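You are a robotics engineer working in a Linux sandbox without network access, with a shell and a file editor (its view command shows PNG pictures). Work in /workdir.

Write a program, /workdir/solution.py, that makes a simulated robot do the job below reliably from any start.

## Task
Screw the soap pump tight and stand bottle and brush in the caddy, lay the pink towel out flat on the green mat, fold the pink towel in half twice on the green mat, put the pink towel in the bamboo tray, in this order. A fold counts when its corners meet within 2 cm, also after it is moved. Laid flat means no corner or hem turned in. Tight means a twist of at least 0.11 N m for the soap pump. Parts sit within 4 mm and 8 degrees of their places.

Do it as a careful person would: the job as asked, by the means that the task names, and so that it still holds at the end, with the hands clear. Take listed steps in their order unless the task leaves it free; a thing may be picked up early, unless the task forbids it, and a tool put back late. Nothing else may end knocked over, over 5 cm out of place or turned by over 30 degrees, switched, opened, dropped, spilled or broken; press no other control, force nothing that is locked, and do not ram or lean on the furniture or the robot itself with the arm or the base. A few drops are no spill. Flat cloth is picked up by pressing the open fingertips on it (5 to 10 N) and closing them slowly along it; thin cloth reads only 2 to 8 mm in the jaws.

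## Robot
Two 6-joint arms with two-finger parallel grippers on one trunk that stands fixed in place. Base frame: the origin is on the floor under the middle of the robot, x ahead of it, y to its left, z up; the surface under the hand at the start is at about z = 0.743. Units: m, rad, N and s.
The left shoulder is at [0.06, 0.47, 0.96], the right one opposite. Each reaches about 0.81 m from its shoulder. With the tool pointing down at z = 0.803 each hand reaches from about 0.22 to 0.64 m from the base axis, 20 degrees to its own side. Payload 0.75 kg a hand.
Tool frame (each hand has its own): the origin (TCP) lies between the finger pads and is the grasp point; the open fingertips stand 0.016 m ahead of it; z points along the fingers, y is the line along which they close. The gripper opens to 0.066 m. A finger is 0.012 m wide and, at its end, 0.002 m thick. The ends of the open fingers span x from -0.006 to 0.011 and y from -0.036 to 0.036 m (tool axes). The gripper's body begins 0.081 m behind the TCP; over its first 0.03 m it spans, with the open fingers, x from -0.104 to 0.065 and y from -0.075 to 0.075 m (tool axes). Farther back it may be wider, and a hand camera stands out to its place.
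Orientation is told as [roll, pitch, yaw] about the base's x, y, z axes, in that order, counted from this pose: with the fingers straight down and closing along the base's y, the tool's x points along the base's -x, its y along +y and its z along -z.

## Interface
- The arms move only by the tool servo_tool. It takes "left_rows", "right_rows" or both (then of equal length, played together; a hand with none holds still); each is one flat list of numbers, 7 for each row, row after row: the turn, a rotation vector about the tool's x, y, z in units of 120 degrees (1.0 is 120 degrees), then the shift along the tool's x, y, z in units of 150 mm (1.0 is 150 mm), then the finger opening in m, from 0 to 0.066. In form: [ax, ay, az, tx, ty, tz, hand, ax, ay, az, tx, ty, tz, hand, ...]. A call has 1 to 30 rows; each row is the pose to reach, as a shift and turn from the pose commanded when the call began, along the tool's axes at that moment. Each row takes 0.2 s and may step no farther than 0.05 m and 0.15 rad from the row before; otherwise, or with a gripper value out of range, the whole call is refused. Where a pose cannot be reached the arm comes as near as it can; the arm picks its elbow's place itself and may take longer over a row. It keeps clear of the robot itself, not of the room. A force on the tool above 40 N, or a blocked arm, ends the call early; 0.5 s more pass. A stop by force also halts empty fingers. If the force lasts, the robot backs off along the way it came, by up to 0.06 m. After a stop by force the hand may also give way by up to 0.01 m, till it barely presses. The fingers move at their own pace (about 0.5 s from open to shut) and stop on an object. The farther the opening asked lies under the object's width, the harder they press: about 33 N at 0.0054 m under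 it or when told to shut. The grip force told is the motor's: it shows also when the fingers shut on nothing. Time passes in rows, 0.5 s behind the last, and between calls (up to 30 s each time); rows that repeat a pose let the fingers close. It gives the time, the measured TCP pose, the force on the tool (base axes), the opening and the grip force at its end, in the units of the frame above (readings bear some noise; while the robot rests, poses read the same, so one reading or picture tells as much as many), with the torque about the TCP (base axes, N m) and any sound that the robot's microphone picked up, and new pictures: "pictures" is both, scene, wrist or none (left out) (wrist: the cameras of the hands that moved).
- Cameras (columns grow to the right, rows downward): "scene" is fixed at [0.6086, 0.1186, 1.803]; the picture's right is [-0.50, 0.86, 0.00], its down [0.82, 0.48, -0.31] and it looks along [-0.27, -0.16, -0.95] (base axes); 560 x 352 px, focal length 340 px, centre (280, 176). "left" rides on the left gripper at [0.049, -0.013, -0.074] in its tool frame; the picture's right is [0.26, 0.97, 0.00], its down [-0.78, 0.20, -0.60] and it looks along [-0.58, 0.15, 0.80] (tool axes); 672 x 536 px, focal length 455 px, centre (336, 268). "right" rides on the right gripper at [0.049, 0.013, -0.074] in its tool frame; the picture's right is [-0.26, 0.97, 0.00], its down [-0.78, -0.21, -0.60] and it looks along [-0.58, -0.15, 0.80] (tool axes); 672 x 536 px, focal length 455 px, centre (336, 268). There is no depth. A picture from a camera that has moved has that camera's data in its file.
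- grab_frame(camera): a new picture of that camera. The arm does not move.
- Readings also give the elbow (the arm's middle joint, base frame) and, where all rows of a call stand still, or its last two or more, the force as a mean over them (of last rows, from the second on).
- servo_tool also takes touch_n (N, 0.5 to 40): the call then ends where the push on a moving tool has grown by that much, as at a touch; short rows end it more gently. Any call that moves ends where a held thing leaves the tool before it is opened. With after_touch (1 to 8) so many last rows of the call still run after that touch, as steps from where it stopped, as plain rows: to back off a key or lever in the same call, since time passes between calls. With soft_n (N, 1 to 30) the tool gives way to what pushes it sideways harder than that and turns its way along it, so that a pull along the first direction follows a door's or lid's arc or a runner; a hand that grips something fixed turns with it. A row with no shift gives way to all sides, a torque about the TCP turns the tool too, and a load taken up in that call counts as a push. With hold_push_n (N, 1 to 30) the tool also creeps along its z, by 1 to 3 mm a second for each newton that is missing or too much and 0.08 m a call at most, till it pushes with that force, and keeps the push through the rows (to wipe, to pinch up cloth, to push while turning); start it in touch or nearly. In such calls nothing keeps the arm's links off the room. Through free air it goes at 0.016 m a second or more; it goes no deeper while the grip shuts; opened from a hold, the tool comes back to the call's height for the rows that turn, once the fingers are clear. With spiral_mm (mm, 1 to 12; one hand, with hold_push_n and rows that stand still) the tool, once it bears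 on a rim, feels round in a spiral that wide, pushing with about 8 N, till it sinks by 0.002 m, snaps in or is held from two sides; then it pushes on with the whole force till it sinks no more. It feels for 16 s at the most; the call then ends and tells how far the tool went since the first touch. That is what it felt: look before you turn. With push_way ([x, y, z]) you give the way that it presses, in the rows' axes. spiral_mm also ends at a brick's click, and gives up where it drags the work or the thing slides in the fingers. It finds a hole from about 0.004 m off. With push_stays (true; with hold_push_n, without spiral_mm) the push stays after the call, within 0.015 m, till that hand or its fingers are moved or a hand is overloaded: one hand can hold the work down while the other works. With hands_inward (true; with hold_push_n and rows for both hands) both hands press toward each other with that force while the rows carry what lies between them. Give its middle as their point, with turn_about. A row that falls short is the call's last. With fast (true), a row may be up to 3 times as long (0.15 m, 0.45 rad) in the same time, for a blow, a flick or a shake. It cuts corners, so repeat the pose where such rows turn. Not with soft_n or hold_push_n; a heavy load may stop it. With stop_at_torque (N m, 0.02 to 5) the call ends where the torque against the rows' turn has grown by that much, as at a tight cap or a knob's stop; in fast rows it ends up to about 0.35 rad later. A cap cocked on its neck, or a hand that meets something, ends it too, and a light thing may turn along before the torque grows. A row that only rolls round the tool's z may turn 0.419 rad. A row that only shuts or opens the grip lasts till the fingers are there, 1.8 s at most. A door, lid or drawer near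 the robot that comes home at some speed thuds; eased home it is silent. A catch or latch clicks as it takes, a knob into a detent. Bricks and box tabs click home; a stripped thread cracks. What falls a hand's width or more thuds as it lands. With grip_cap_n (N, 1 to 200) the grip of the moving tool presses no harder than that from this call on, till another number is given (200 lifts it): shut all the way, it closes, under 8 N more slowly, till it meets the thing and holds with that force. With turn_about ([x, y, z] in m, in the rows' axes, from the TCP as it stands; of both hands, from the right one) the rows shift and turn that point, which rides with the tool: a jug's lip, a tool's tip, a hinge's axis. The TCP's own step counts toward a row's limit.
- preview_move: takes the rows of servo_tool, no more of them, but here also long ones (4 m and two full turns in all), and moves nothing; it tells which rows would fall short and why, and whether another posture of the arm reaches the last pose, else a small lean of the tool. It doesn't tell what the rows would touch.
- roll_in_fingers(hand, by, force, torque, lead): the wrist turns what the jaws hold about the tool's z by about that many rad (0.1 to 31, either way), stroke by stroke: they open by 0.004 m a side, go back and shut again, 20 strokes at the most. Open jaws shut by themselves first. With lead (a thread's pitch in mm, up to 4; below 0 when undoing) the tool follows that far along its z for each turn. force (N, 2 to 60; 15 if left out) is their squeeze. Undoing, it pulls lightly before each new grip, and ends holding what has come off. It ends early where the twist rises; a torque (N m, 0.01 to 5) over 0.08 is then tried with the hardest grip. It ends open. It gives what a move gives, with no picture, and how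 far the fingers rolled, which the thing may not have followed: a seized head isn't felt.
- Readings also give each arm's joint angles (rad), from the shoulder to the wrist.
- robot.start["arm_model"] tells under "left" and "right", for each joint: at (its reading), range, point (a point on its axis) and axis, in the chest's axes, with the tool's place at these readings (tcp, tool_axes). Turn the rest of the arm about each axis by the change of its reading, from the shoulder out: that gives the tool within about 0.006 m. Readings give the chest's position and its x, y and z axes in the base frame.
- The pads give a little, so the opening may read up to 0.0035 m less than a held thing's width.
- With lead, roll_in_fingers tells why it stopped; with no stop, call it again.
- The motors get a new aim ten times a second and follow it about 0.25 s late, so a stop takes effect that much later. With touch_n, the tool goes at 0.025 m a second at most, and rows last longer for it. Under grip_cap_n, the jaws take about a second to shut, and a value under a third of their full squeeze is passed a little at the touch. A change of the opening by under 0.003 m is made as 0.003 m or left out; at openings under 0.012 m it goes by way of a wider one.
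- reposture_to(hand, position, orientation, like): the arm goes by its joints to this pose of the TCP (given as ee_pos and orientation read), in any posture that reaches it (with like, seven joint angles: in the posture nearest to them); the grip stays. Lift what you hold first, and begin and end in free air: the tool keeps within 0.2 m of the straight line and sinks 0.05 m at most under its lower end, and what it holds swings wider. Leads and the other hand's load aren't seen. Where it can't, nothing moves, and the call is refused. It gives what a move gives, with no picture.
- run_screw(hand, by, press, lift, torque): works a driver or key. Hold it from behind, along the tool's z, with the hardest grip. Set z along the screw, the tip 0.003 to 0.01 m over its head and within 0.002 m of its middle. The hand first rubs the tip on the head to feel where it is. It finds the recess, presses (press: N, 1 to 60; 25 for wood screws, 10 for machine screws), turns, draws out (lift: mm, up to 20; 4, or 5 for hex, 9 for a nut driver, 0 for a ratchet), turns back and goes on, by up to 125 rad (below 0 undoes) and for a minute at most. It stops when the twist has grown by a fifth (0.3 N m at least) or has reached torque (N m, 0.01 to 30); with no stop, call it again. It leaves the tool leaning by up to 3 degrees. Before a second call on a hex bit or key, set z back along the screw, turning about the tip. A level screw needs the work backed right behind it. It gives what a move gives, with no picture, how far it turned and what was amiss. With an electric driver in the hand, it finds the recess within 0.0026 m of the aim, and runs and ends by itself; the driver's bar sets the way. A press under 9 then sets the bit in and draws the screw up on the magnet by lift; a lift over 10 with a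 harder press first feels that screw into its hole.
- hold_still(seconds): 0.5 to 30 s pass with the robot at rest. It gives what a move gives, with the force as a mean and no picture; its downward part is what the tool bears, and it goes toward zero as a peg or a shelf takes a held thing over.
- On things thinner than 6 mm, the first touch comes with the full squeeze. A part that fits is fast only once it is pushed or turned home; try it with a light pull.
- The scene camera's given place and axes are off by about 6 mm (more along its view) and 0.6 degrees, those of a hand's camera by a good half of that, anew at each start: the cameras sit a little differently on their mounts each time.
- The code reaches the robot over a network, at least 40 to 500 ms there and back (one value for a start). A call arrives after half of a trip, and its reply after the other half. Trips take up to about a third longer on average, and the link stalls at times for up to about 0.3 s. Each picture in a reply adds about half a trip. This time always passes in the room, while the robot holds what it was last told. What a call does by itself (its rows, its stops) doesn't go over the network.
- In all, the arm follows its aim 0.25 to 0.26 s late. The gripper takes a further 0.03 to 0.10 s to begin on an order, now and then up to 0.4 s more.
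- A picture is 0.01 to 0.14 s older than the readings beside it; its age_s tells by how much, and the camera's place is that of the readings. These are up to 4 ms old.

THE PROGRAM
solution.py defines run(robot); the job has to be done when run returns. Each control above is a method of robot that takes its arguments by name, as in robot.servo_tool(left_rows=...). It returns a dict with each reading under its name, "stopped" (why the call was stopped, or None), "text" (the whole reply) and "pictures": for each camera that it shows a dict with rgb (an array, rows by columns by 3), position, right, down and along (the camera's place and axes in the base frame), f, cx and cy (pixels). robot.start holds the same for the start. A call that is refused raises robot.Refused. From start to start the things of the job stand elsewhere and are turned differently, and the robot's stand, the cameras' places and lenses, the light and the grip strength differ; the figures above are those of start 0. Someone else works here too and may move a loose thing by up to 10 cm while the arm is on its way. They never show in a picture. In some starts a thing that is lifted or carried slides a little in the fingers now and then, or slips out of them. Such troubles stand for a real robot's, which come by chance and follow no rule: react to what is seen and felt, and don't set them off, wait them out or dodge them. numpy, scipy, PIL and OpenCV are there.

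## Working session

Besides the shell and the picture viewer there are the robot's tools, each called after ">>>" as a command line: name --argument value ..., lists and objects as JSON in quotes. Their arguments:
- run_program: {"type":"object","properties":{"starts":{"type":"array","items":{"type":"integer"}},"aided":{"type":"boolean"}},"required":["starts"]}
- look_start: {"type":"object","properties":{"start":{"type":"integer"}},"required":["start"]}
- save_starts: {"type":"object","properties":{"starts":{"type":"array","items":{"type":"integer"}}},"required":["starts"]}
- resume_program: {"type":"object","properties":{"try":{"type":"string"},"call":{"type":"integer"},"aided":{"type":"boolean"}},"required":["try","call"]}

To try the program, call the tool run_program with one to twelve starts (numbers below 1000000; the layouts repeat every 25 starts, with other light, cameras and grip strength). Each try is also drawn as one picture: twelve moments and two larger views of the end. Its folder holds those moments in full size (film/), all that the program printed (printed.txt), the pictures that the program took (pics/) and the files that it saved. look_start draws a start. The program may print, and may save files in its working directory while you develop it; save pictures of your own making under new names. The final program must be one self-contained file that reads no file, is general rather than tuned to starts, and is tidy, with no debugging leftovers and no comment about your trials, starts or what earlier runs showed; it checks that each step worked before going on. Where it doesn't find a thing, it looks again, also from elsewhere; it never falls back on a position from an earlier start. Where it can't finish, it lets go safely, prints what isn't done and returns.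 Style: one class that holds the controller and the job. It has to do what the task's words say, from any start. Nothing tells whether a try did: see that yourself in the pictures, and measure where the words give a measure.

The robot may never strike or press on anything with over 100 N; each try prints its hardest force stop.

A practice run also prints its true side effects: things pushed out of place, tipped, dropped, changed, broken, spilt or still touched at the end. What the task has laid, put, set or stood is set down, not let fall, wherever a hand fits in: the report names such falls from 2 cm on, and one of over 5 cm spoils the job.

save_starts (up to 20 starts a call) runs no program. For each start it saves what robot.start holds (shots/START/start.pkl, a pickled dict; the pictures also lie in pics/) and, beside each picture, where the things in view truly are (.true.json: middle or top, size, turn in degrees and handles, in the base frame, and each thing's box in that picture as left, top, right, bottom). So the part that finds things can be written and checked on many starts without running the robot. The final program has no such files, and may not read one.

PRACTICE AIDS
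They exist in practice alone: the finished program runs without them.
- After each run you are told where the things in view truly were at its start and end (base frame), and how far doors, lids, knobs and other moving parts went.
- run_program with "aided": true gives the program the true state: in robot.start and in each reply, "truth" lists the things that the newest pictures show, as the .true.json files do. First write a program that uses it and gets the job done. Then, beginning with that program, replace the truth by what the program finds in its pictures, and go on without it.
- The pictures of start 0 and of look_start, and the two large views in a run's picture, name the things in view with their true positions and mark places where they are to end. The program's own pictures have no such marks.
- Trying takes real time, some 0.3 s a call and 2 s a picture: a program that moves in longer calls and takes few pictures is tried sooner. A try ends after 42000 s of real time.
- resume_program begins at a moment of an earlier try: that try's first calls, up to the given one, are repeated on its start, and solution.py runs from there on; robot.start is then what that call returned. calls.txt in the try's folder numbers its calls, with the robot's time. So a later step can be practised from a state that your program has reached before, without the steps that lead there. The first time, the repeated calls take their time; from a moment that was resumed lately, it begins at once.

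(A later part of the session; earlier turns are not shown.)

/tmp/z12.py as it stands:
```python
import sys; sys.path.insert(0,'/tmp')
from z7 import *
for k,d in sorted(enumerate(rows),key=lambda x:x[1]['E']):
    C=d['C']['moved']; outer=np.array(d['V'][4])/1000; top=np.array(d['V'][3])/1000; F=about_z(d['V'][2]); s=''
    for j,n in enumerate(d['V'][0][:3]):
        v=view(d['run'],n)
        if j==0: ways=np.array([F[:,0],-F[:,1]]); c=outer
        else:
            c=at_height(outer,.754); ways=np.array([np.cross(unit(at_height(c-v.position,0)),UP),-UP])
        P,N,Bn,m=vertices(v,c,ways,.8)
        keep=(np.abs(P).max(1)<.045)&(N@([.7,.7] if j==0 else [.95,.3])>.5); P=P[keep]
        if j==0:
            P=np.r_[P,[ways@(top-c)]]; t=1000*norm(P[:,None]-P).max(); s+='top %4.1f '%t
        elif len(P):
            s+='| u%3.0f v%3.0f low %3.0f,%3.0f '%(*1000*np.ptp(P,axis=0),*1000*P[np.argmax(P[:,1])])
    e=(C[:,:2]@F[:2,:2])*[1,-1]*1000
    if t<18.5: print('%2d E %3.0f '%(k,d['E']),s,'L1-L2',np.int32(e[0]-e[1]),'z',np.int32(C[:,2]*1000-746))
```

```bash
cd /workdir/dev; cat src/b_things.py | sed -n 1,140p; cat devbase.py; cat exp/all4.py; cd /tmp; python3 z12.py
```

```text
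# ---------------------------------------------------------------- the small things in pictures

def lathed(*rings, middle=(0.0, 0.0)):
    """Points of a convex round body, from rings of (radius, height) in millimetres."""
    around = np.array([level(angle) for angle in np.linspace(0, 2 * np.pi, 24, endpoint=False)])
    return np.vstack([radius * around + [*middle, height] for radius, height in rings]) / 1000


def rounded_box(half_x, half_y, radius, bottom, top, x=0.0):
    return np.vstack([lathed((radius, bottom), (radius, top), middle=(x + i * (half_x - radius), k * (half_y - radius)))
                      for i in (-1, 1) for k in (-1, 1)])


def black(bright, red, blue):
    neutral = (np.abs(red) < 0.14) & (np.abs(red + blue - 0.04) < 0.2)
    return [neutral & (bright < limit) for limit in (0.3, 0.4, 0.5, 0.62, 0.76, 0.92)]


def slate(bright, red, blue):
    neutral = (np.abs(red) < 0.16) & (np.abs(red + blue - 0.06) < 0.18)
    return [neutral & (bright * np.exp(4 * (red - blue)) < limit) for limit in (0.36, 0.45, 0.55, 0.66, 0.78, 0.92)]


def amber(bright, red, blue):
    return [(red - blue > 2 * limit) & (red > limit) & (blue < -0.03) & (bright < 0.9) for limit in (0.13, 0.2, 0.28)]


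def wooden(bright, red, blue):
    plain = (red > 0.08) & (red < 0.34) & (red + blue < 0) & (bright > 0.45)
    overexposed = (red > -0.02) & (red - blue > 0.16) & (bright > 0.85)
    return [plain & (red - blue > 0.3), plain & (red - blue > 0.42), plain & (red - blue > 0.3) | overexposed]


def bamboo(bright, red, blue):
    return [(red - blue > limit) & (red > 0.05) & (red + blue < 0.05) & (bright > 0.15) for limit in (0.3, 0.42, 0.54)]


def resting(height, tilt, roll, count, period=2 * np.pi):
    """The poses in which a thing can rest on the table, turned in so many steps."""
    return [(height * UP, about_z(period * k / count) @ about_y(tilt) @ about_z(roll)) for k in range(count)]


def shape_of(name, parts, masks, contrast, poses, columns, width=0.0, bulk=(), holes=(), cover=(), waist=()):
    """A thing as convex parts, with how its colour stands out, and the poses in which it rests (and may fall).

    Columns (middle, radius) enclose it; bulk is more of it in other colours; cover may hide the parts.
    While it lies, it is gripped at its waist (place along its axis, width)."""
    return SimpleNamespace(name=name, parts=parts, masks=masks, contrast=contrast, poses=poses, columns=columns,
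                           width=width, bulk=list(bulk), holes=holes, cover=list(cover), waist=waist,
                           middle=np.vstack(parts).mean(0))


FOOT, LABEL = lathed((25, 0), (25, 35)), lathed((26.5, 33), (26.5, 70))
SHOULDER = lathed((25, 69), (25, 78), (22.8, 85.5), (17.2, 90.5), (12, 94))
BOTTLE = shape_of("soap bottle", [SHOULDER, lathed((10, 90), (10, 108))], amber, [0.8, -1, -0.2],
                  [resting(0, 0, 0, 1), resting(0.025, np.pi / 2, 0, 30)],
                  [([0, 0, 0.025], 0.026), ([0, 0, 0.068], 0.026), ([0, 0, 0.096], 0.013)], 0.049,
                  [lathed((26, 0), (26, 85), (12, 108))], waist=(0.055, 0.049))
DISPENSER = shape_of("soap bottle with its pump", [SHOULDER], amber, BOTTLE.contrast, BOTTLE.poses,
                     BOTTLE.columns + [([0, 0, 0.112], 0.028)], 0.031, BOTTLE.bulk + [lathed((17, 90), (17, 140))],
                     cover=[lathed((17, 93), (17, 116), (11, 138))], waist=(0.06, 0.049))
BRUSH = shape_of("brush", [lathed((18.5, 22), (18.5, 34)), lathed((8, 36), (13.5, 48), (15, 56), (13.4, 62), (7, 66))],
                 wooden, [1, 0, -1], [resting(0, 0, 0, 1), resting(0.019, np.pi / 2, 0, 24)],
                 [([0, 0, 0.018], 0.02), ([0, 0, 0.047], 0.02)], 0.029, [lathed((20, 0), (20, 34))], waist=(0.028, 0.037))
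PUMP = shape_of("soap pump", [lathed((15.7, 0), (15.7, 17), (13.5, 21)), lathed((4.5, 20), (4.5, 36)),
                              lathed((9.7, 33.7), (9.7, 42.8)), rounded_box(13.4, 3, 1, 36.8, 41.8, 13.4)],
                black, [0, -1, 0], [resting(0, 0, 0, 12) + resting(0.0195, 1.79, 1.32, 18) + resting(0.0195, 1.79, -1.32, 18)],
                [([0, 0, 0.012], 0.02), ([0.012, 0, 0.035], 0.016)], 0.031, waist=(0.012, 0.031))
ROUND_PUMP = shape_of("pump without its nozzle", PUMP.parts[:-1], black, PUMP.contrast, [], [])
CADDY = shape_of("caddy", [rounded_box(68, 34, 12, 0, 34)], slate, [-2.2, 0, 1.2], [resting(0, 0, 0, 15, np.pi)],
                 [([x, 0, -0.004], 0.04) for x in (-0.036, 0, 0.036)],
                 holes=[lathed((26, 33.5), middle=(30, 0)), lathed((20, 33.5), middle=(-36, 0))])
IN_HOLE = [lathed((26.5, 30), (26.5, 93), (17, 102), (17, 124), (11, 146), middle=(30, 0))]
FILLED = shape_of("caddy with the bottle", CADDY.parts, slate, CADDY.contrast, [resting(0, 0, 0, 30)],
                  CADDY.columns + [([0.03, 0, 0.12], 0.028)], bulk=IN_HOLE, holes=CADDY.holes[1:], cover=IN_HOLE)
TRAY = shape_of("tray", [rounded_box(145, 105, 4, 0, 22)], bamboo, [1, 0, -1], [resting(0, 0, 0, 36, np.pi)], [])
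SHAPES = {shape.name: shape for shape in (CADDY, FILLED, BOTTLE, DISPENSER, BRUSH, PUMP, TRAY)}
HOLES = {DISPENSER.name: np.array([0.030, 0, 0.034]), BRUSH.name: np.array([-0.036, 0, 0.034])}
NECK = np.array([0, 0, 0.108])
SCREWED = np.array([0, 0, 0.096])   # the pump's lower rim over the bottle's foot
COLLAR_GRIP = 0.0215        # of the TCP over the pump's lower rim
# How far a fit may stray from a pose (shift and turn): seen from afar, from close by, and in the fingers.
ON_TABLE = np.array([0.008, 0.008, 0.0008, 0.003, 0.003, 0.2])
CLOSE_BY = np.array([0.008, 0.008, 0.004, 0.003, 0.003, 0.1])
IN_HAND = np.array([0.003, 0.003, 0.003, 0.006, 0.006, 0.06])


def placed(pose, points):
    return pose[0] + points @ pose[1].T


def in_frame(frame, pose):
    return (pose[0] - frame[0]) @ frame[1], frame[1].T @ pose[1]


def compose(frame, pose):
    return placed(frame, pose[0]), frame[1] @ pose[1]


def alike(first, second, distance, angle):
    return norm(first[0] - second[0]) < distance and norm(turn_of(first[1].T @ second[1])) < angle


def stands(pose):
    return pose[1][2, 2] > 0.7


def standing_spot(shape):
    return BOTTLE_SPOT if shape.masks is amber else STANDING_SPOT


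def lying_height(shape):
    return shape.poses[-1][-1][0][2]


def parts_in_view(shape, pose):
    """The parts that show in a thing's own colour, and those that cover them. A lying bottle shows its foot too."""
    if shape.masks is amber and not stands(pose):
        return shape.parts + [FOOT], shape.cover + [LABEL]
    return shape.parts, shape.cover


def gripper_points(opening):
    """Points on the fingers, the body and the camera of a gripper (tool axes)."""
    fingers = [[x, side * (opening / 2 + y), TIP - h] for h in np.arange(0, 0.095, 0.012) for side in (1, -1)
               for x in (-0.003 - 0.37 * h, 0.009 + 0.2 * h) for y in (0, 0.002 + 0.42 * h)]
    body = [[x, y, z] for x in np.linspace(-0.104, 0.065, 8) for y in np.linspace(-0.075, 0.075, 7) for z in (-0.081, -0.13)]
    return np.array(fingers + body + [[x, y, -0.062] for x in (0.04, 0.065) for y in (-0.03, 0, 0.03)])


def hulls(view, parts):
    """For each convex part, the points that make its outline in a picture, and their pixels."""
    for part in parts:
        pixels = project(view, part).astype(np.float32)
        order = cv2.convexHull(pixels, returnPoints=False)[:, 0]
        yield part[order], pixels[order]


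def silhouette(view, parts):
    mask = np.zeros(view.rgb.shape[:2], np.uint8)
# ======================= development only =======================
import pickle, time, os, sys
np.set_printoptions(precision=4,suppress=True,linewidth=170)
def mm(v): return np.round(np.asarray(v)*1000,1)
OPTIONS={}
class TimeUp(BaseException): pass
class Dev(Job):
    cap=4500; cycle=0; bugs=0; depth=.036
    def __init__(self,robot):
        self.resumed=robot.start['time_s']>0.5
        self.t0=time.time(); self.lags=[]; self.views=[]; self.verbose=False
        if self.resumed:
            s0=pickle.load(open('/workdir/shots/0/start.pkl','rb')); real=robot.start
            robot.start={**s0,**real,'pictures':s0['pictures'],'arm_model':s0['arm_model']}
        super().__init__(robot)
        try: self.variant=int(os.getcwd().split('start')[-1])
        except Exception: self.variant=0
        self.key='%.4f_%.4f_%.1f'%(robot.start['left_ee_pos'][0],robot.start['right_ee_pos'][1],robot.start['pictures'].get('scene',{}).get('f',0))
        self.truths={t['name']:t for t in robot.start.get('truth',[])}
    def say(self,*a):
        with open('log.txt','a') as f: print('[%5.1f]'%self.reading['time_s'],*a,file=f)
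        if a and str(a[0]).isupper() and a[0]!='TOWEL': print('[%5.1f r%4.0f]'%(self.reading['time_s'],time.time()-self.t0),*a,flush=True)
    def truth(self,name,cam='scene'):
        if cam: self.look(cam)
        return self.truths.get(name)
    def look(self,name):
        v=super().look(name)
        for t in self.reading.get('truth',[]): self.truths[t['name']]=t
        d={k:w for k,w in vars(v).items() if k!='rgb'}; d['t']=self.reading['time_s']; d['truth']=self.reading.get('truth'); d['n']=len(self.views)
        d['pose']={h:self.pose(h) for h in HANDS}; d['white']=self.white.get(name); d['mat']=self.mat; d['width']={h:self.width(h) for h in HANDS}
        os.makedirs('v',exist_ok=True); cv2.imwrite('v/%03d_%s.png'%(d['n'],name),v.rgb[...,::-1]); self.views.append(d); v.n=d['n']
        pickle.dump(self.views,open('views.pkl','wb')); return v
    def follow(self,paths,openings=None,free=True,**o):
        if time.time()-self.t0>self.cap: raise TimeUp()
        before={h:self.read_joints(h) for h in paths}
        s=super().follow(paths,openings,free,**o)
        for h in paths:
            a=self.arm[h]
            if not s and not o and free: self.lags.append((h,before[h],self.read_joints(h),a.command.copy(),a.way.copy(),np.array(paths[h][-2] if len(paths[h])>1 else before[h])-paths[h][-1]))
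            if self.verbose or s: self.say(h,len(paths[h]),'at',mm(self.pose(h)[0]),'err',mm(self.pose(h)[0]-forward(a.links,paths[h][-1])[0]),'F',self.reading[h+'_contact_force'],'w',mm(self.width(h)),(s or '')[:200])
        return s
    def state(self,name):
        pickle.dump({k:v for k,v in vars(self).items() if k not in('variant','robot','reading','t0','views','lags','resumed')},open(name+'.pkl','wb')); self.say('state',name,'time',self.reading['time_s'])
    def restore(self,path): vars(self).update(pickle.load(open('/workdir/runs/'+path+'.pkl','rb')))
    def adopt(self,path,sync=HANDS):
        self.restore(path)
        for h in HANDS:
            a=self.arm[h]; q=self.read_joints(h); a.goal=self.joints(h); a.command=q-sag_and_friction(a.links,q)[0]; a.way=np.zeros(6); a.bias*=0
            a.opening=self.width(h) if self.width(h)>.02 else 0.
            if h in sync: self.resync(h)
    def quick(self):
        f='/workdir/dev/cal/'+self.key+'.pkl'
        if os.path.exists(f):
            c=pickle.load(open(f,'rb')); self.mat,self.scene_error,self.white=c[:3]
            for h in HANDS:
                self.resync(h); self.arm[h].offset,self.arm[h].camera=c[3][h]; self.arm[h].goal=self.arm[h].goal+self.arm[h].offset
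            self.follow({h:self.line(h,at_height(self.goal(h)[0],1.05)) for h in HANDS}); self.park(*HANDS)
        else:
            self.calibrate()
            pickle.dump((self.mat,self.scene_error,self.white,{h:(self.arm[h].offset,self.arm[h].camera) for h in HANDS}),open('cal_'+self.key+'.pkl','wb'))
        self.say('mat',self.mat)
    def tw(self):
        t=self.truth('pink towel')
        if t: self.say('TOWEL',np.int32(mm(t['own_corners'])).tolist(),t['lies_open'],t['top_z'],'tips',[np.int32(mm(self.pose(h)[0]+self.pose(h)[1]@FINGERTIP)).tolist() for h in HANDS],[float(mm(self.width(h))) for h in HANDS])
        return t
    def mark(self,name):
        t=self.truth('pink towel')
        if t: self.say('@'+name,[np.round(mm(t['own_corners']),1).tolist(),{h:mm(self.pose(h)[0]+self.pose(h)[1]@FINGERTIP).tolist() for h in HANDS},{h:float(mm(self.width(h))) for h in HANDS}])
    def true_pose(self,shape):
        t=self.truths.get({'brush':'nail brush','caddy':'stone caddy',FILLED.name:'stone caddy','tray':'bamboo tray',DISPENSER.name:'soap bottle'}.get(shape.name,shape.name))
        return t
    def seen(self,shape,pose,quality=None,before=None):
        t=self.true_pose(shape)
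        if pose is None: self.say('  see',shape.name,'NONE'); return
        c=placed(pose,np.array({'soap pump':[.0055,0,.0215],'caddy':[0,0,.017],FILLED.name:[0,0,.017],'brush':[0,0,.033],'tray':[0,0,.011]}.get(shape.name,[0,0,.054])))
        self.say('  see',shape.name,mm(pose[0]).tolist(),'tilt %.0f'%np.degrees(np.arccos(np.clip(pose[1][2,2],-1,1))),'err',t and mm(c-t['centre']).tolist(),'' if quality is None else 'q %.2f'%quality,'' if before is None else 'moved %s'%mm(pose[0]-before[0]).tolist())
    def truth_line(self,*shapes):
        if not self.truths: return
        self.look('left'); self.say('  true',*[(s.name[-5:],np.int32(mm(t['centre'])).tolist(),t['yaw'],t['tilt']) for s in shapes for t in [self.true_pose(s)] if t],'F',self.reading['left_contact_force'],'T',self.reading['left_ft_torque'])
    def option(self,name,*values):
        v=values[OPTIONS.get(name,lambda n,c:0)(self.variant,self.cycle)%len(values)]; self.say('option',name,v); return v
    def pushing(self): return self.variant%3!=2
    def tail(self):
        return ' | '.join(l for l in self.reading['text'].split('\n') if not l.startswith(('left_','right_','chest','time_s','truth')))[:500]
    def done(self): pickle.dump(self.lags,open('lags.pkl','wb'))
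    order=None
    def note_flat(self):
        t=self.truth('pink towel')
        if t:
            C=np.array(t['own_corners']); self.order=[int(np.argmax(C[:,:2]@w)) for w in ([-1,-1],[1,-1],[1,1],[-1,1])]
            self.say('FLAT',t['lies_open'],self.laid_by); self.say('order',self.order); self.mark('flat')
        self.state('flat%d'%self.cycle)
    def report(self,name):
        t=self.truth('pink towel')
        if not t or not self.order: return
        C=np.array(t['own_corners'])[self.order]; D=norm(C[:,None,:2]-C[:,:2])
        if name=='FOLD1': self.say(name,np.int32(mm([C[2]-C[3],C[1]-C[0]])).tolist())
        else: self.say(name,mm(D.max()),np.int32(mm(C-C[0])).tolist())
    def fold_long(self,*a):
        try: return super().fold_long(*a)
        finally: self.report('FOLD1'); self.state('fold1_%d'%self.cycle)
    def fold_across(self,*a):
        try: self.corner=super().fold_across(*a); return self.corner
        finally: self.report('FOLD2'); self.state('fold2_%d'%self.cycle)
    def stow(self,*a):
        try: return super().stow(*a)
        finally: self.report('TRAY')
    def trouble(self,e):
        import traceback
        self.say('RETRY',repr(e),[f.name for f in traceback.extract_tb(e.__traceback__)][1:]); self.tw()
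        if self.steps_done>=3: self.cycle+=1
        if not isinstance(e,RuntimeError):
            self.bugs+=1; self.say('BUG',traceback.format_exc()[-700:])
            if self.bugs>1: raise TimeUp()
    def probe(self,name,spot):
        axes=tool_axes(self.outward('right',spot)); rows=[]
        self.trace({'right':[spot+.06*UP,spot+.034*UP]},{'right':[axes]*2},openings={'right':.014})
        for height in np.arange(.028 if name!='floor' else .01,-.013,-.003):
            self.trace({'right':[spot+height*UP]},{'right':[axes]},.008,free=False)
            rest=placed(self.pose('right'),FINGERTIP)[2]-spot[2]; rows.append([float(mm(height)),float(mm(rest)),self.reading['right_contact_force'][2]])
            if rest-height>.009: break
        self.say('probe',name,[mm(spot).tolist(),rows]); self.trace({'right':[spot+.06*UP]},{'right':[axes]})
    def side_looks(self,top,outer,floor,frame):
        yaw=heading(frame[:,0]); self.say('side',[mm(floor).tolist(),round(float(yaw),3)])
        for distance,slant,bearing in ((.22,.95,1.5+yaw),(.17,.85,2.7)):
            try: self.say('sideview',self.watch('right',outer,distance,slant,bearing).n)
            except RuntimeError: pass
        c=at_height(top,floor[2]); self.travel('right',c+.15*UP,tool_axes(self.outward('right',c)))
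        for name,d in (('corner',[-.022,.022,0]),('edge',[-.022,.11,0]),('middle',[-.15,.08,0])): self.probe(name,c+frame@d)
        if self.variant%2: self.probe('floor',at_height(floor+frame@[.128,0,0],floor[2]))
        self.rise('right'); self.mark('patted')
Failure=RuntimeError
class P(Dev):
    count=0
    def choose(self):
        k=self.variant*5+self.count*7+self.count//4; self.count+=1
        r=np.random.default_rng(self.variant*100+self.count).integers(0,2,4)
        self.o=SimpleNamespace(depth=[.031,.039][r[0]],high=[.004,.016][r[1]],drag=[0,.012][r[2]],firm=[.4,1.][r[3]])
    def twist(self):
        self.say('tw width',mm(self.width('left')),self.reading['left_ft_torque'],self.reading['left_gripper_force']); return super().twist()
    def transfer(self,sheet,corner,ground,floor,frame):
        self.choose(); o=self.o; self.say('OPT',[int(ground>MAT_Z),o.depth,o.high,o.drag,o.firm])
        signs=np.sign((sheet.middle-corner)@sheet.axes); inward=unit(sheet.axes[:,:2]@signs[:2])
        middles=at_height(corner,ground)+np.outer([.02,o.depth],inward)
        axes=self.pinch_axes('right',middles[1],heading(inward)+np.pi/2,margin=.008)
        grip=SimpleNamespace(middles=middles+.005*abs(axes[2,0])*UP,axes=axes,span=OPEN,lift=.025*(UP+.3*inward),firm=o.firm)
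        self.say('inward',[heading(inward),heading(frame@[-1,1,0])]); self.mark('before'); self.come_over({'right':grip})
        if not self.pinch({'right':grip}): raise RuntimeError('not picked')
        v=self.look('right'); beyond=pink_mask(v)[:int(project(self.arm['right'].camera,FINGERTIP)[1])]
        self.say('gripview',v.n,beyond.sum())
        if beyond.sum()>20000: raise RuntimeError('the lowest layer stayed')
        here,swing=at_height(grip.middles[-1],ground),about_z(wrap(heading(frame@[-1,1,0])-heading(inward)))
        pull,drop=unit(at_height(here-sheet.middle,0)),.135+norm((here-sheet.middle)[:2])
        pitched=turn(.45*np.cross(pull,UP))@grip.axes
        self.carry_cloth({'right':[here-.04*pull+.14*UP,here-.06*pull+(drop+.04)*UP]},{'right':[pitched]*2},.025)
        self.mark('hanging'); self.say('hangview',self.look('right').n)
        if ground==MAT_Z:
            try: self.say('leftview',self.watch('left',self.fingertip("right")-.1*UP,.36,1.35,-1.3).n); self.park('left')
            except RuntimeError as e: self.say('noleft',e)
        middle=floor+frame@[-.01,.003,0]; off=lambda p:swing@at_height(p-sheet.middle,0)
        end=middle+off(grip.middles[-1])+(grip.middles[-1][2]-ground)*UP; short=o.drag*swing@pull
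        path=[at_height(end-short,floor[2]+h)-b*swing@pull for b,h in((drop,drop+.04),(drop-.005,drop-.005),(.1,.105),(.03,.035))]
        self.carry_cloth({'right':path+[end-short+(o.high+.002)*UP,end+(o.high+.002)*UP]},{'right':[swing@pitched]*3+[swing@grip.axes]*3},.025)
        self.mark('over'); self.slide_fingers({'right':[end+o.high*UP]*5},.058); self.rise('right')
        return middle+off(corner)
    def views_of(self,corner,floor,frame):
        view,ways=self.inspect({'right':corner})['right'],np.array([frame[:,0],-frame[:,1]]); self.mark('moved'); self.report('TRAY')
        top,outer=stack_corner(view,corner-.005*ways.sum(0),ways); ns=[view.n]
        spot=at_height(outer,floor[2]+.008)
        for b in (1.0,1.6,2.3):
            for d,sl in ((.22,1.0),(.18,.95)):
                p,a=self.viewpoint('right',spot,d,sl,b) if self.sees(spot,d,sl,b) else (None,None)
                if p is not None: break
            if p is None: continue
            if len(ns)==1: self.travel('right',p,a,OPEN)
            else: self.swing('right',p,a)
            ns.append(self.look('right').n)
        self.say('VIEWS',[ns,mm(floor).tolist(),heading(frame[:,0]),mm(top).tolist(),mm(outer).tolist(),float(mm(norm(outer-top))),float(mm(corner_spread(view,top,outer,ways))),float(creased_share(view,top,ways))])
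        self.rise('right'); return outer
    def sees(self,c,d,sl,b):
        cam=self.arm['right'].camera; ahead,axes=tool_axes(b,sl)[:,2],tool_axes(b,sl-.62); axes=turn(turn_between(axes@cam.axes[:,2],ahead))@axes
        return self.within_reach('right',c-d*ahead-axes@cam.position,axes)
    def stow(self,corner):
        ground=MAT_Z
        for k in range(4):
            sheet=self.survey(4); floor,frame=self.find_tray() if k==0 else (floor,frame)
            if sheet.area>.31*TOWEL.prod(): raise RuntimeError('layers')
            corner=self.views_of(self.transfer(sheet,corner,ground,floor,frame),floor,frame); ground=floor[2]
            C=np.array(self.truths['pink towel']['own_corners'])
            if norm(C[:,None,:2]-C[:,:2]).max()>.024: break
        self.steps_done=3; raise RuntimeError('again')
def run(robot):
    j=P(robot); j.cap=7500
    try:
        j.calibrate()
        if j.variant in (760,805):
            try: j.fill_caddy(); j.say('FILLED')
            except RuntimeError as e: j.say('FAILED',e); j.stand_down()
        j.steps_done=3
        j.persist(j.drop_towel,j.put_towel_away,attempts=20)
    except TimeUp: j.say('TIMEUP')
    except RuntimeError as e: j.say('GAVEUP',e)
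47 E   6  top  1.2 | u  2 v 13 low -11,  1  L1-L2 [ 1 -2] z [ 8 14 22 29]
32 E   7  top  9.8 | u  4 v 16 low  -6,-20 | u  6 v 16 low -10, -6  L1-L2 [ 1 -7] z [10 20 26 45]
19 E   8  top  2.5 | u  7 v 19 low  -8,  6 | u  5 v 12 low  -8,  3  L1-L2 [-4  2] z [ 3 14 19 27]
21 E   8  top  1.1 | u  8 v 31 low  -9,  9 | u  8 v 39 low -10,  4  L1-L2 [-6 -1] z [ 4 14 21 31]
13 E   9  top  6.1 | u  3 v 24 low  -4, -3 | u  0 v  0 low  -2, -3  L1-L2 [0 3] z [ 6 22 30 33]
40 E   9  top 10.4 | u 10 v 32 low  -2, -5 | u  2 v 24 low  -2, -6  L1-L2 [0 0] z [14 23 29 42]
20 E   9  top  4.2 | u  7 v 26 low  -7,  2 | u  3 v 12 low  -2, -0  L1-L2 [ 2 -1] z [ 3 11 17 30]
 9 E  10  top 11.5 | u  3 v 17 low  -1, -3 | u  1 v 42 low  -1, -1  L1-L2 [6 1] z [10 15 25 30]
43 E  10  top 11.8 | u  3 v 13 low  -6, -1 | u  4 v 41 low  -4, -3  L1-L2 [ 2 -5] z [ 8 12 17 29]
27 E  10  top  7.5 | u  8 v 18 low -14,  3 | u 13 v 42 low -11, -2  L1-L2 [-4  4] z [ 3 14 22 26]
49 E  10  top  6.9 | u  4 v 18 low -11, -5 | u  3 v 34 low  -8, -6  L1-L2 [-2 -3] z [ 9 19 28 36]
18 E  10  top  1.2 | u  8 v 16 low -10, -2 | u  7 v 11 low  -8, -4  L1-L2 [-1  4] z [10 13 19 25]
24 E  10  top  2.9 | u  6 v  9 low  -7,  1 | u  8 v 29 low  -3, -1  L1-L2 [-2 -8] z [ 3 15 22 34]
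41 E  10  top 10.9 | u  8 v 16 low -11,  1 | u  6 v 42 low  -8, -1  L1-L2 [ 0 -6] z [ 3 14 20 30]
25 E  11  top  9.5 | u  1 v 20 low  -4, -5 | u  2 v 35 low  -1, -7  L1-L2 [ 4 -2] z [ 9 19 31 40]
 5 E  12  top  7.9 | u  3 v 26 low  -3, -8 | u  3 v 30 low  -1, -8  L1-L2 [-2  7] z [14 24 36 40]
39 E  12  top 16.5 | u 31 v 24 low -34,  3 | u  1 v 24 low   2,-11  L1-L2 [ 2 -8] z [11 17 24 28]
34 E  13  top  6.1 | u  0 v  0 low  -0, -6 | u  3 v 41 low   1, -2  L1-L2 [ 1 -9] z [ 3 13 19 23]
22 E  13  top 10.9 | u  8 v 24 low   3, -3 | u  4 v 25 low   1, -2  L1-L2 [3 7] z [12 20 32 35]
16 E  14  top  6.1 | u  4 v 13 low  -4, -3 | u  2 v 38 low  -1, -5  L1-L2 [0 7] z [ 6 20 20 32]
50 E  14  top 16.1 | u  4 v 22 low -13, -4 | u 10 v 36 low  -6, -7  L1-L2 [ 3 -8] z [ 6 16 27 31]
12 E  14  top 14.9 | u  1 v  5 low  -8, -3 | u  1 v  9 low  -4, -4  L1-L2 [7 0] z [ 6 12 19 20]
36 E  15  top 16.6 | u  4 v 10 low  -8,  3 | u 12 v  8 low -16,  3  L1-L2 [-4 -3] z [ 3  8 11 22]
28 E  15  top 11.9 | u  6 v 24 low  -4,  0 | u  1 v 44 low   0,  0  L1-L2 [11 -6] z [ 3  8 21 33]
14 E  15  top 17.6 | u  4 v 22 low  -4, -3 | u  8 v 27 low  -5, -4  L1-L2 [-5  5] z [14 20 31 49]
44 E  16  top 17.1 | u 12 v 18 low -14,  6 | u 13 v 10 low -15,  1  L1-L2 [ 0 -1] z [ 8 14 18 28]
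 1 E  16  top 17.2 | u 11 v 38 low -19, 14 | u 16 v 14 low -21,  5  L1-L2 [-5  8] z [ 3  8 13 26]
 2 E  17  top 14.3 | u 11 v 18 low -19,  7 | u 14 v 12 low -18,  0  L1-L2 [-1  5] z [ 3 11 14 22]
17 E  17  top 14.5 | u 11 v 11 low -16,  1 | u 12 v  6 low -12, -3  L1-L2 [ 0 -9] z [ 3  5 11 21]
 4 E  18  top 17.7 | u  7 v 18 low -13, -2 | u  8 v 12 low -11, -9  L1-L2 [  5 -10] z [ 9 12 24 30]
35 E  19  top  5.0 | u  3 v 25 low  -4, -9 | u  1 v  1 low  -4,-11  L1-L2 [ -5 -14] z [ 9 19 28 39]
46 E  19  top 10.5 | u  0 v 15 low  -3, -4 | u  3 v  6 low  -6, -4  L1-L2 [  3 -19] z [11 18 25 32]
15 E  20  top 13.9 | u  0 v 11 low  -6,-11 | u  6 v 15 low  -8, -6  L1-L2 [ 1 -6] z [ 3 16 23 19]
37 E  22  top  7.7 | u  5 v 10 low  -5,  0 | u  4 v 36 low  -4, -2  L1-L2 [  0 -14] z [ 3  4 16 22]
33 E  24  top 17.6 | u  8 v  8 low -11,-10 | u  6 v 22 low  -5,-14  L1-L2 [ 3 -6] z [11 16 22 22]
10 E 151  top 14.3 | u  0 v  0 low   1, -9 | u  1 v  9 low   5, -8  L1-L2 [-116  -94] z [ 2 12 16 28]
11 E 198  top  3.6 | u  0 v  0 low  -3,  0 | u  0 v  0 low  -5, -0  L1-L2 [-188   23] z [ 4  6 10  8]
31 E 348  top  3.3 | u 10 v 20 low -16, -1 | u  5 v 31 low  -9, -3  L1-L2 [-5 -1] z [  23   31    0 -100]
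```

```bash
cd /workdir/runs; ls -d 039* 038* | head -20; cat 039*/printed.txt | head -80; cat ../solution.py | tail -30
```

```text
038_start760
038_start805
038_start900
038_start901
038_start902
038_start903
038_start904
038_start906
038_start907
038_start908
038_start909
038_start919
039_start805
212.8 [0.3109, 0.0184, 0.8617] [0.019, -0.077, -0.426] w 0.0307 21.4 T [0.3, 0.17, 0.22] F [2.1, -6.6, 8.9] 0.688 R 0.0469 None
213.7 [0.3106, 0.0186, 0.8612] [0.031, -0.071, -0.576] w 0.0307 21.4 T [0.22, 0.09, 0.22] F [2.9, -6.7, 10.0] 0.538 R 0.0469 None
214.5 [0.3099, 0.0191, 0.8599] [0.041, -0.064, -0.728] w 0.031 21.4 T [0.21, 0.19, 0.07] F [1.5, -4.0, 8.0] 0.387 R 0.0469 None
215.3 [0.3099, 0.019, 0.8597] [0.052, -0.059, -0.868] w 0.031 20.7 T [-0.22, 0.04, 0.32] F [0.7, -0.9, 8.2] 0.248 R 0.0459 None
216.0 [0.311, 0.0201, 0.8595] [0.061, -0.047, -1.028] w 0.0304 20.6 T [-0.07, -0.03, 0.2] F [1.2, -1.8, 9.3] 0.086 R 0.0459 None
216.8 [0.3109, 0.0209, 0.8588] [0.066, -0.037, -1.173] w 0.03 21.4 T [0.22, 0.0, 0.28] F [1.8, -3.7, 9.1] -0.061 R 0.0455 None
217.6 [0.3113, 0.0217, 0.8582] [0.071, -0.025, -1.319] w 0.029 21.4 T [0.0, -0.05, 0.27] F [1.2, -0.7, 7.2] -0.209 R 0.0455 None
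218.4 [0.3125, 0.0241, 0.8578] [0.075, -0.005, -1.473] w 0.0271 21.3 T [-0.16, -0.03, 0.18] F [-3.4, 8.9, 5.9] -0.363 R 0.0455 None
219.2 [0.3144, 0.0251, 0.8576] [0.079, 0.009, -1.621] w 0.0228 19.1 T [0.08, 0.03, -0.04] F [0.2, 5.1, 7.8] -0.515 R 0.0455 None
220.3 [0.3142, 0.0252, 0.8575] [0.075, 0.016, -1.703] w 0.0 16.2 T [0.05, 0.15, 0.03] F [3.0, -5.6, 1.6] -0.597 R 0.0442 stopped in row 1 (left hand): the held thing left the tool; the commanded pose is now the measured one
import numpy as np
def run(robot):
    def show(r): print(r['time_s'],r['left_ee_pos'],r['left_orientation'],'w',r['left_grip_width'],r['left_gripper_force'],'T',r['left_ft_torque'],'F',r['left_contact_force'],r['left_joint angles'][6],'R',r['right_grip_width'],r['stopped'])
    show(robot.start)
    for k in range(9):
        r=robot.servo_tool(left_rows=[0,0,.15/np.radians(120),0,0,0,0],pictures='wrist' if k in(0,5,8) else 'none'); show(r)
    robot.grab_frame(camera='right')
```

```bash
cd /tmp; python3 z13.py; cd /workdir/runs; grep -h "twist" 0*/log.txt | wc -l; grep -l "twist" 0*/log.txt | head -80
```

```text
fold1 laid -1 36 med [ -0.5 -11.   16.   -3.    1.   15. ] mad [5.2 3.  4.4 5.9 4.4 3.7]
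fold1 laid 1 41 med [ 3. -9. 15.  3.  0. 14.] mad [5.9 3.  3.  4.4 4.4 4.4]
fold2 67 [[0.0, 0.0], [-1.0, 0.0], [3.0, -7.0], [2.0, 2.0]] [[0.0, 0.0], [5.9, 4.4], [5.9, 7.4], [5.9, 5.9]]
16 919 391 gap 17 old 17 new 17 withbase 17 [-2.8, -6.5] [-2, -7]
16 805 201 gap 16 old 15 new 14 withbase 17 [-1.2, -17.6] [-8, -13]
18 908 86 gap 14 old 19 new 20 withbase 20 [-0.3, -5.8] [-3, -7]
18 901 300 gap 14 old 14 new 14 withbase 20 [2.9, -19.6] [-16, -12]
19 906 180 gap 9 old 9 new 7 withbase 10 [-3.9, 0.8] [-15, 0]
19 903 572 gap 9 old 8 new 18 withbase 21 [2.3, -3.4] [0, -5]
19 904 385 gap 23 old 21 new 20 withbase 20 [-0.5, -12.4] [0, -16]
19 908 459 gap 6 old 20 new 15 withbase 17 [1.2, -9.1] [0, -13]
19 805 273 gap 20 old 21 new 22 withbase 22 [1.0, -0.4] [-6, 0]
19 904 236 gap 8 old 21 new 20 withbase 20 [-3.0, -7.5] [0, -16]
20 904 521 gap 18 old 20 new 19 withbase 19 [-2.5, -8.5] [0, -16]
20 760 427 gap 14 old 19 new 17 withbase 19 [3.5, -14.2] [0, -14]
21 904 179 gap 21 old 21 new 20 withbase 20 [-1.0, -8.9] [-2, -16]
21 909 69 gap 9 old 23 new 21 withbase 21 [-0.5, -17.2] [-5, -14]
22 909 370 gap 22 old 23 new 23 withbase 23 [1.5, -13.5] [0, -13]
22 908 136 gap 8 old 16 new 13 withbase 21 [2.7, -18.1] [0, -20]
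29 903 402 gap 30 old 30 new 30 withbase 33 [-3.6, 1.4] [-4, 0]
30 805 132 gap 32 old 32 new 31 withbase 31 [-1.4, -1.3] [-5, 0]
32 760 569 gap 18 old 11 new 11 withbase 28 [4.9, -28.8] [0, -31]
40 906 77 gap 52 old 50 new 50 withbase 50 [5.1, -6.6] [-8, -3]
0 [(0, 0.49, 0.75), (1, 0.52, 0.76), (2, 0.6, 0.79), (3, 0.6, 0.79), (4, 0.55, 0.79)]
-2 [(0, 0.57, 0.78), (1, 0.61, 0.81), (2, 0.63, 0.82), (3, 0.61, 0.82), (4, 0.61, 0.82)]
-4 [(0, 0.57, 0.81), (1, 0.57, 0.81), (2, 0.61, 0.82), (3, 0.6, 0.81), (4, 0.6, 0.82)]
25
038_start760/log.txt
038_start805/log.txt
```

```bash
cd /workdir/runs; for r in 038_start760 038_start805; do grep -h "twist" $r/log.txt | cut -c1-110; echo; done; ls -d 0*/ | tr '\n' ' '; cat 037_start805/printed.txt; grep -n "" 037_start805/calls.txt | sed -n 1,3p | cut -c1-200
```

```text
[166.1] twist 0.03 [312.1  30.2 867.2] 31.3 room 3.25 
[169.9] twist 0.05 [312.8  30.  865.7] 31.3 room 0.60 
[179.9] twist 0.06 [311.7  30.5 863. ] 31.3 room 3.60 
[183.8] twist 0.04 [311.9  30.6 861.8] 31.3 room 0.60 
[193.7] twist 0.08 [311.8  30.5 864. ] 31.3 room 3.59 
[197.7] twist -0.00 [311.4  30.5 862.6] 31.3 room 0.60 
[207.6] twist 0.04 [312.1  30.4 863.4] 31.3 room 3.59 
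[211.5] twist 0.16 [311.2  30.4 862. ] 31.3 room 0.60 
[212.8] twist 0.19 [311.7  30.2 861.9] 31.3 room 0.45 
[214.2] twist 0.19 [311.5  30.4 861.8] 31.3 room 0.30 
[215.3] twist 0.30 [312.   30.2 861.5] 31.6 room 0.15 
[216.5] twist 0.30 [311.9  30.1 861.4] 30.9 room 0.00 

[260.6] twist 0.10 [312.2  30.3 864.7] 31.4 room 3.28 
[264.1] twist 0.06 [312.2  30.4 863. ] 31.4 room 0.60 
[274.4] twist 0.06 [312.4  30.2 864.8] 31.4 room 3.60 
[278.1] twist 0.02 [313.1  29.5 863.3] 31.4 room 0.60 
[288.0] twist 0.08 [311.5  30.9 865.3] 31.4 room 3.59 
[291.6] twist 0.08 [313.4  30.  863.7] 31.4 room 0.60 
[301.3] twist 0.06 [311.3  30.5 865. ] 31.4 room 3.59 
[304.9] twist 0.11 [313.2  29.8 863.1] 31.4 room 0.60 
[305.8] twist 0.17 [313.1  29.8 863. ] 31.4 room 0.45 
[306.7] twist 0.25 [313.   29.7 863. ] 31.4 room 0.30 
[307.5] twist 0.13 [313.2  29.3 862.8] 31.0 room 0.15 
[308.4] twist 0.21 [313.1  29.3 862.6] 30.7 room 0.00 
[318.0] twist 0.44 [313.2  29.6 865.4] 30.7 room 3.00 

004_start0/ 005_start0/ 005_start1/ 006_start0/ 006_start1/ 007_start0/ 007_start1/ 008_start0/ 008_start1/ 008_start2/ 008_start3/ 008_start4/ 008_start5/ 009_start0/ 009_start1/ 009_start5/ 010_start0/ 010_start1/ 010_start2/ 010_start3/ 010_start4/ 010_start5/ 011_start0/ 012_start0/ 013_start0/ 013_start1/ 013_start10/ 013_start11/ 013_start2/ 013_start3/ 013_start4/ 013_start5/ 013_start6/ 013_start7/ 013_start8/ 013_start9/ 014_start11/ 014_start2/ 014_start5/ 014_start9/ 015_start0/ 015_start1/ 015_start11/ 015_start2/ 015_start36/ 015_start9/ 016_start0/ 016_start1/ 016_start11/ 016_start2/ 016_start36/ 016_start9/ 017_start0/ 017_start1/ 017_start100/ 017_start101/ 017_start102/ 017_start103/ 017_start104/ 017_start105/ 017_start106/ 017_start107/ 017_start36/ 017_start9/ 018_start101/ 019_start102/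 020_start0/ 020_start1/ 020_start100/ 020_start101/ 020_start102/ 020_start103/ 020_start104/ 020_start105/ 020_start106/ 020_start107/ 020_start108/ 020_start9/ 021_start100/ 021_start101/ 021_start102/ 021_start103/ 021_start104/ 021_start105/ 021_start106/ 021_start107/ 021_start108/ 021_start3/ 021_start4/ 021_start6/ 022_start109/ 022_start110/ 022_start111/ 022_start112/ 022_start113/ 022_start114/ 022_start115/ 022_start116/ 022_start117/ 022_start118/ 022_start12/ 022_start3/ 023_start100/ 023_start101/ 023_start102/ 023_start103/ 023_start104/ 023_start105/ 023_start106/ 023_start107/ 023_start108/ 023_start109/ 023_start110/ 023_start111/ 024_start107/ 024_start108/ 024_start109/ 024_start110/ 024_start111/ 024_start112/ 024_start113/ 024_start114/ 024_start115/ 024_start116/ 024_start117/ 024_start118/ 025_start100/ 025_start101/ 025_start102/ 025_start103/ 025_start104/ 025_start105/ 025_start119/ 025_start120/ 025_start121/ 025_start122/ 025_start123/ 025_start124/ 026_start124/ 027_start213/ 027_start214/ 027_start215/ 027_start216/ 027_start217/ 027_start218/ 027_start219/ 027_start220/ 027_start221/ 027_start222/ 027_start223/ 027_start224/ 028_start312/ 028_start313/ 028_start314/ 028_start315/ 028_start316/ 028_start317/ 028_start318/ 028_start319/ 028_start320/ 028_start321/ 028_start322/ 028_start323/ 029_start400/ 029_start401/ 029_start402/ 029_start403/ 029_start404/ 029_start405/ 029_start406/ 029_start407/ 029_start408/ 029_start409/ 029_start410/ 029_start411/ 030_start512/ 030_start513/ 030_start514/ 030_start515/ 030_start516/ 030_start517/ 030_start518/ 030_start519/ 030_start520/ 030_start521/ 030_start522/ 030_start523/ 031_start624/ 031_start625/ 031_start626/ 031_start627/ 031_start628/ 031_start629/ 031_start630/ 031_start631/ 031_start632/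 031_start633/ 031_start634/ 031_start635/ 037_start624/ 037_start634/ 037_start713/ 037_start760/ 037_start769/ 037_start797/ 037_start800/ 037_start801/ 037_start802/ 037_start803/ 037_start804/ 037_start805/ 038_start760/ 038_start805/ 038_start900/ 038_start901/ 038_start902/ 038_start903/ 038_start904/ 038_start906/ 038_start907/ 038_start908/ 038_start909/ 038_start919/ 039_start805/ Attempt 1 to screw the soap pump tight failed: the fingers are not on the soap pump's collar.
Attempt 2 to screw the soap pump tight failed: the fingers are not on the soap pump's collar.
Attempt 3 to screw the soap pump tight failed: the fingers are not on the soap pump's collar.
Attempt 1 to lay the towel out flat failed: the towel slipped from the fingers.
Attempt 2 to lay the towel out flat failed: row 1 steps farther than a row can; nothing moved.
The job is done.
1:1 0.8 s reposture_to
2:2 1.6 s reposture_to
3:3 2.8 s servo_tool
```

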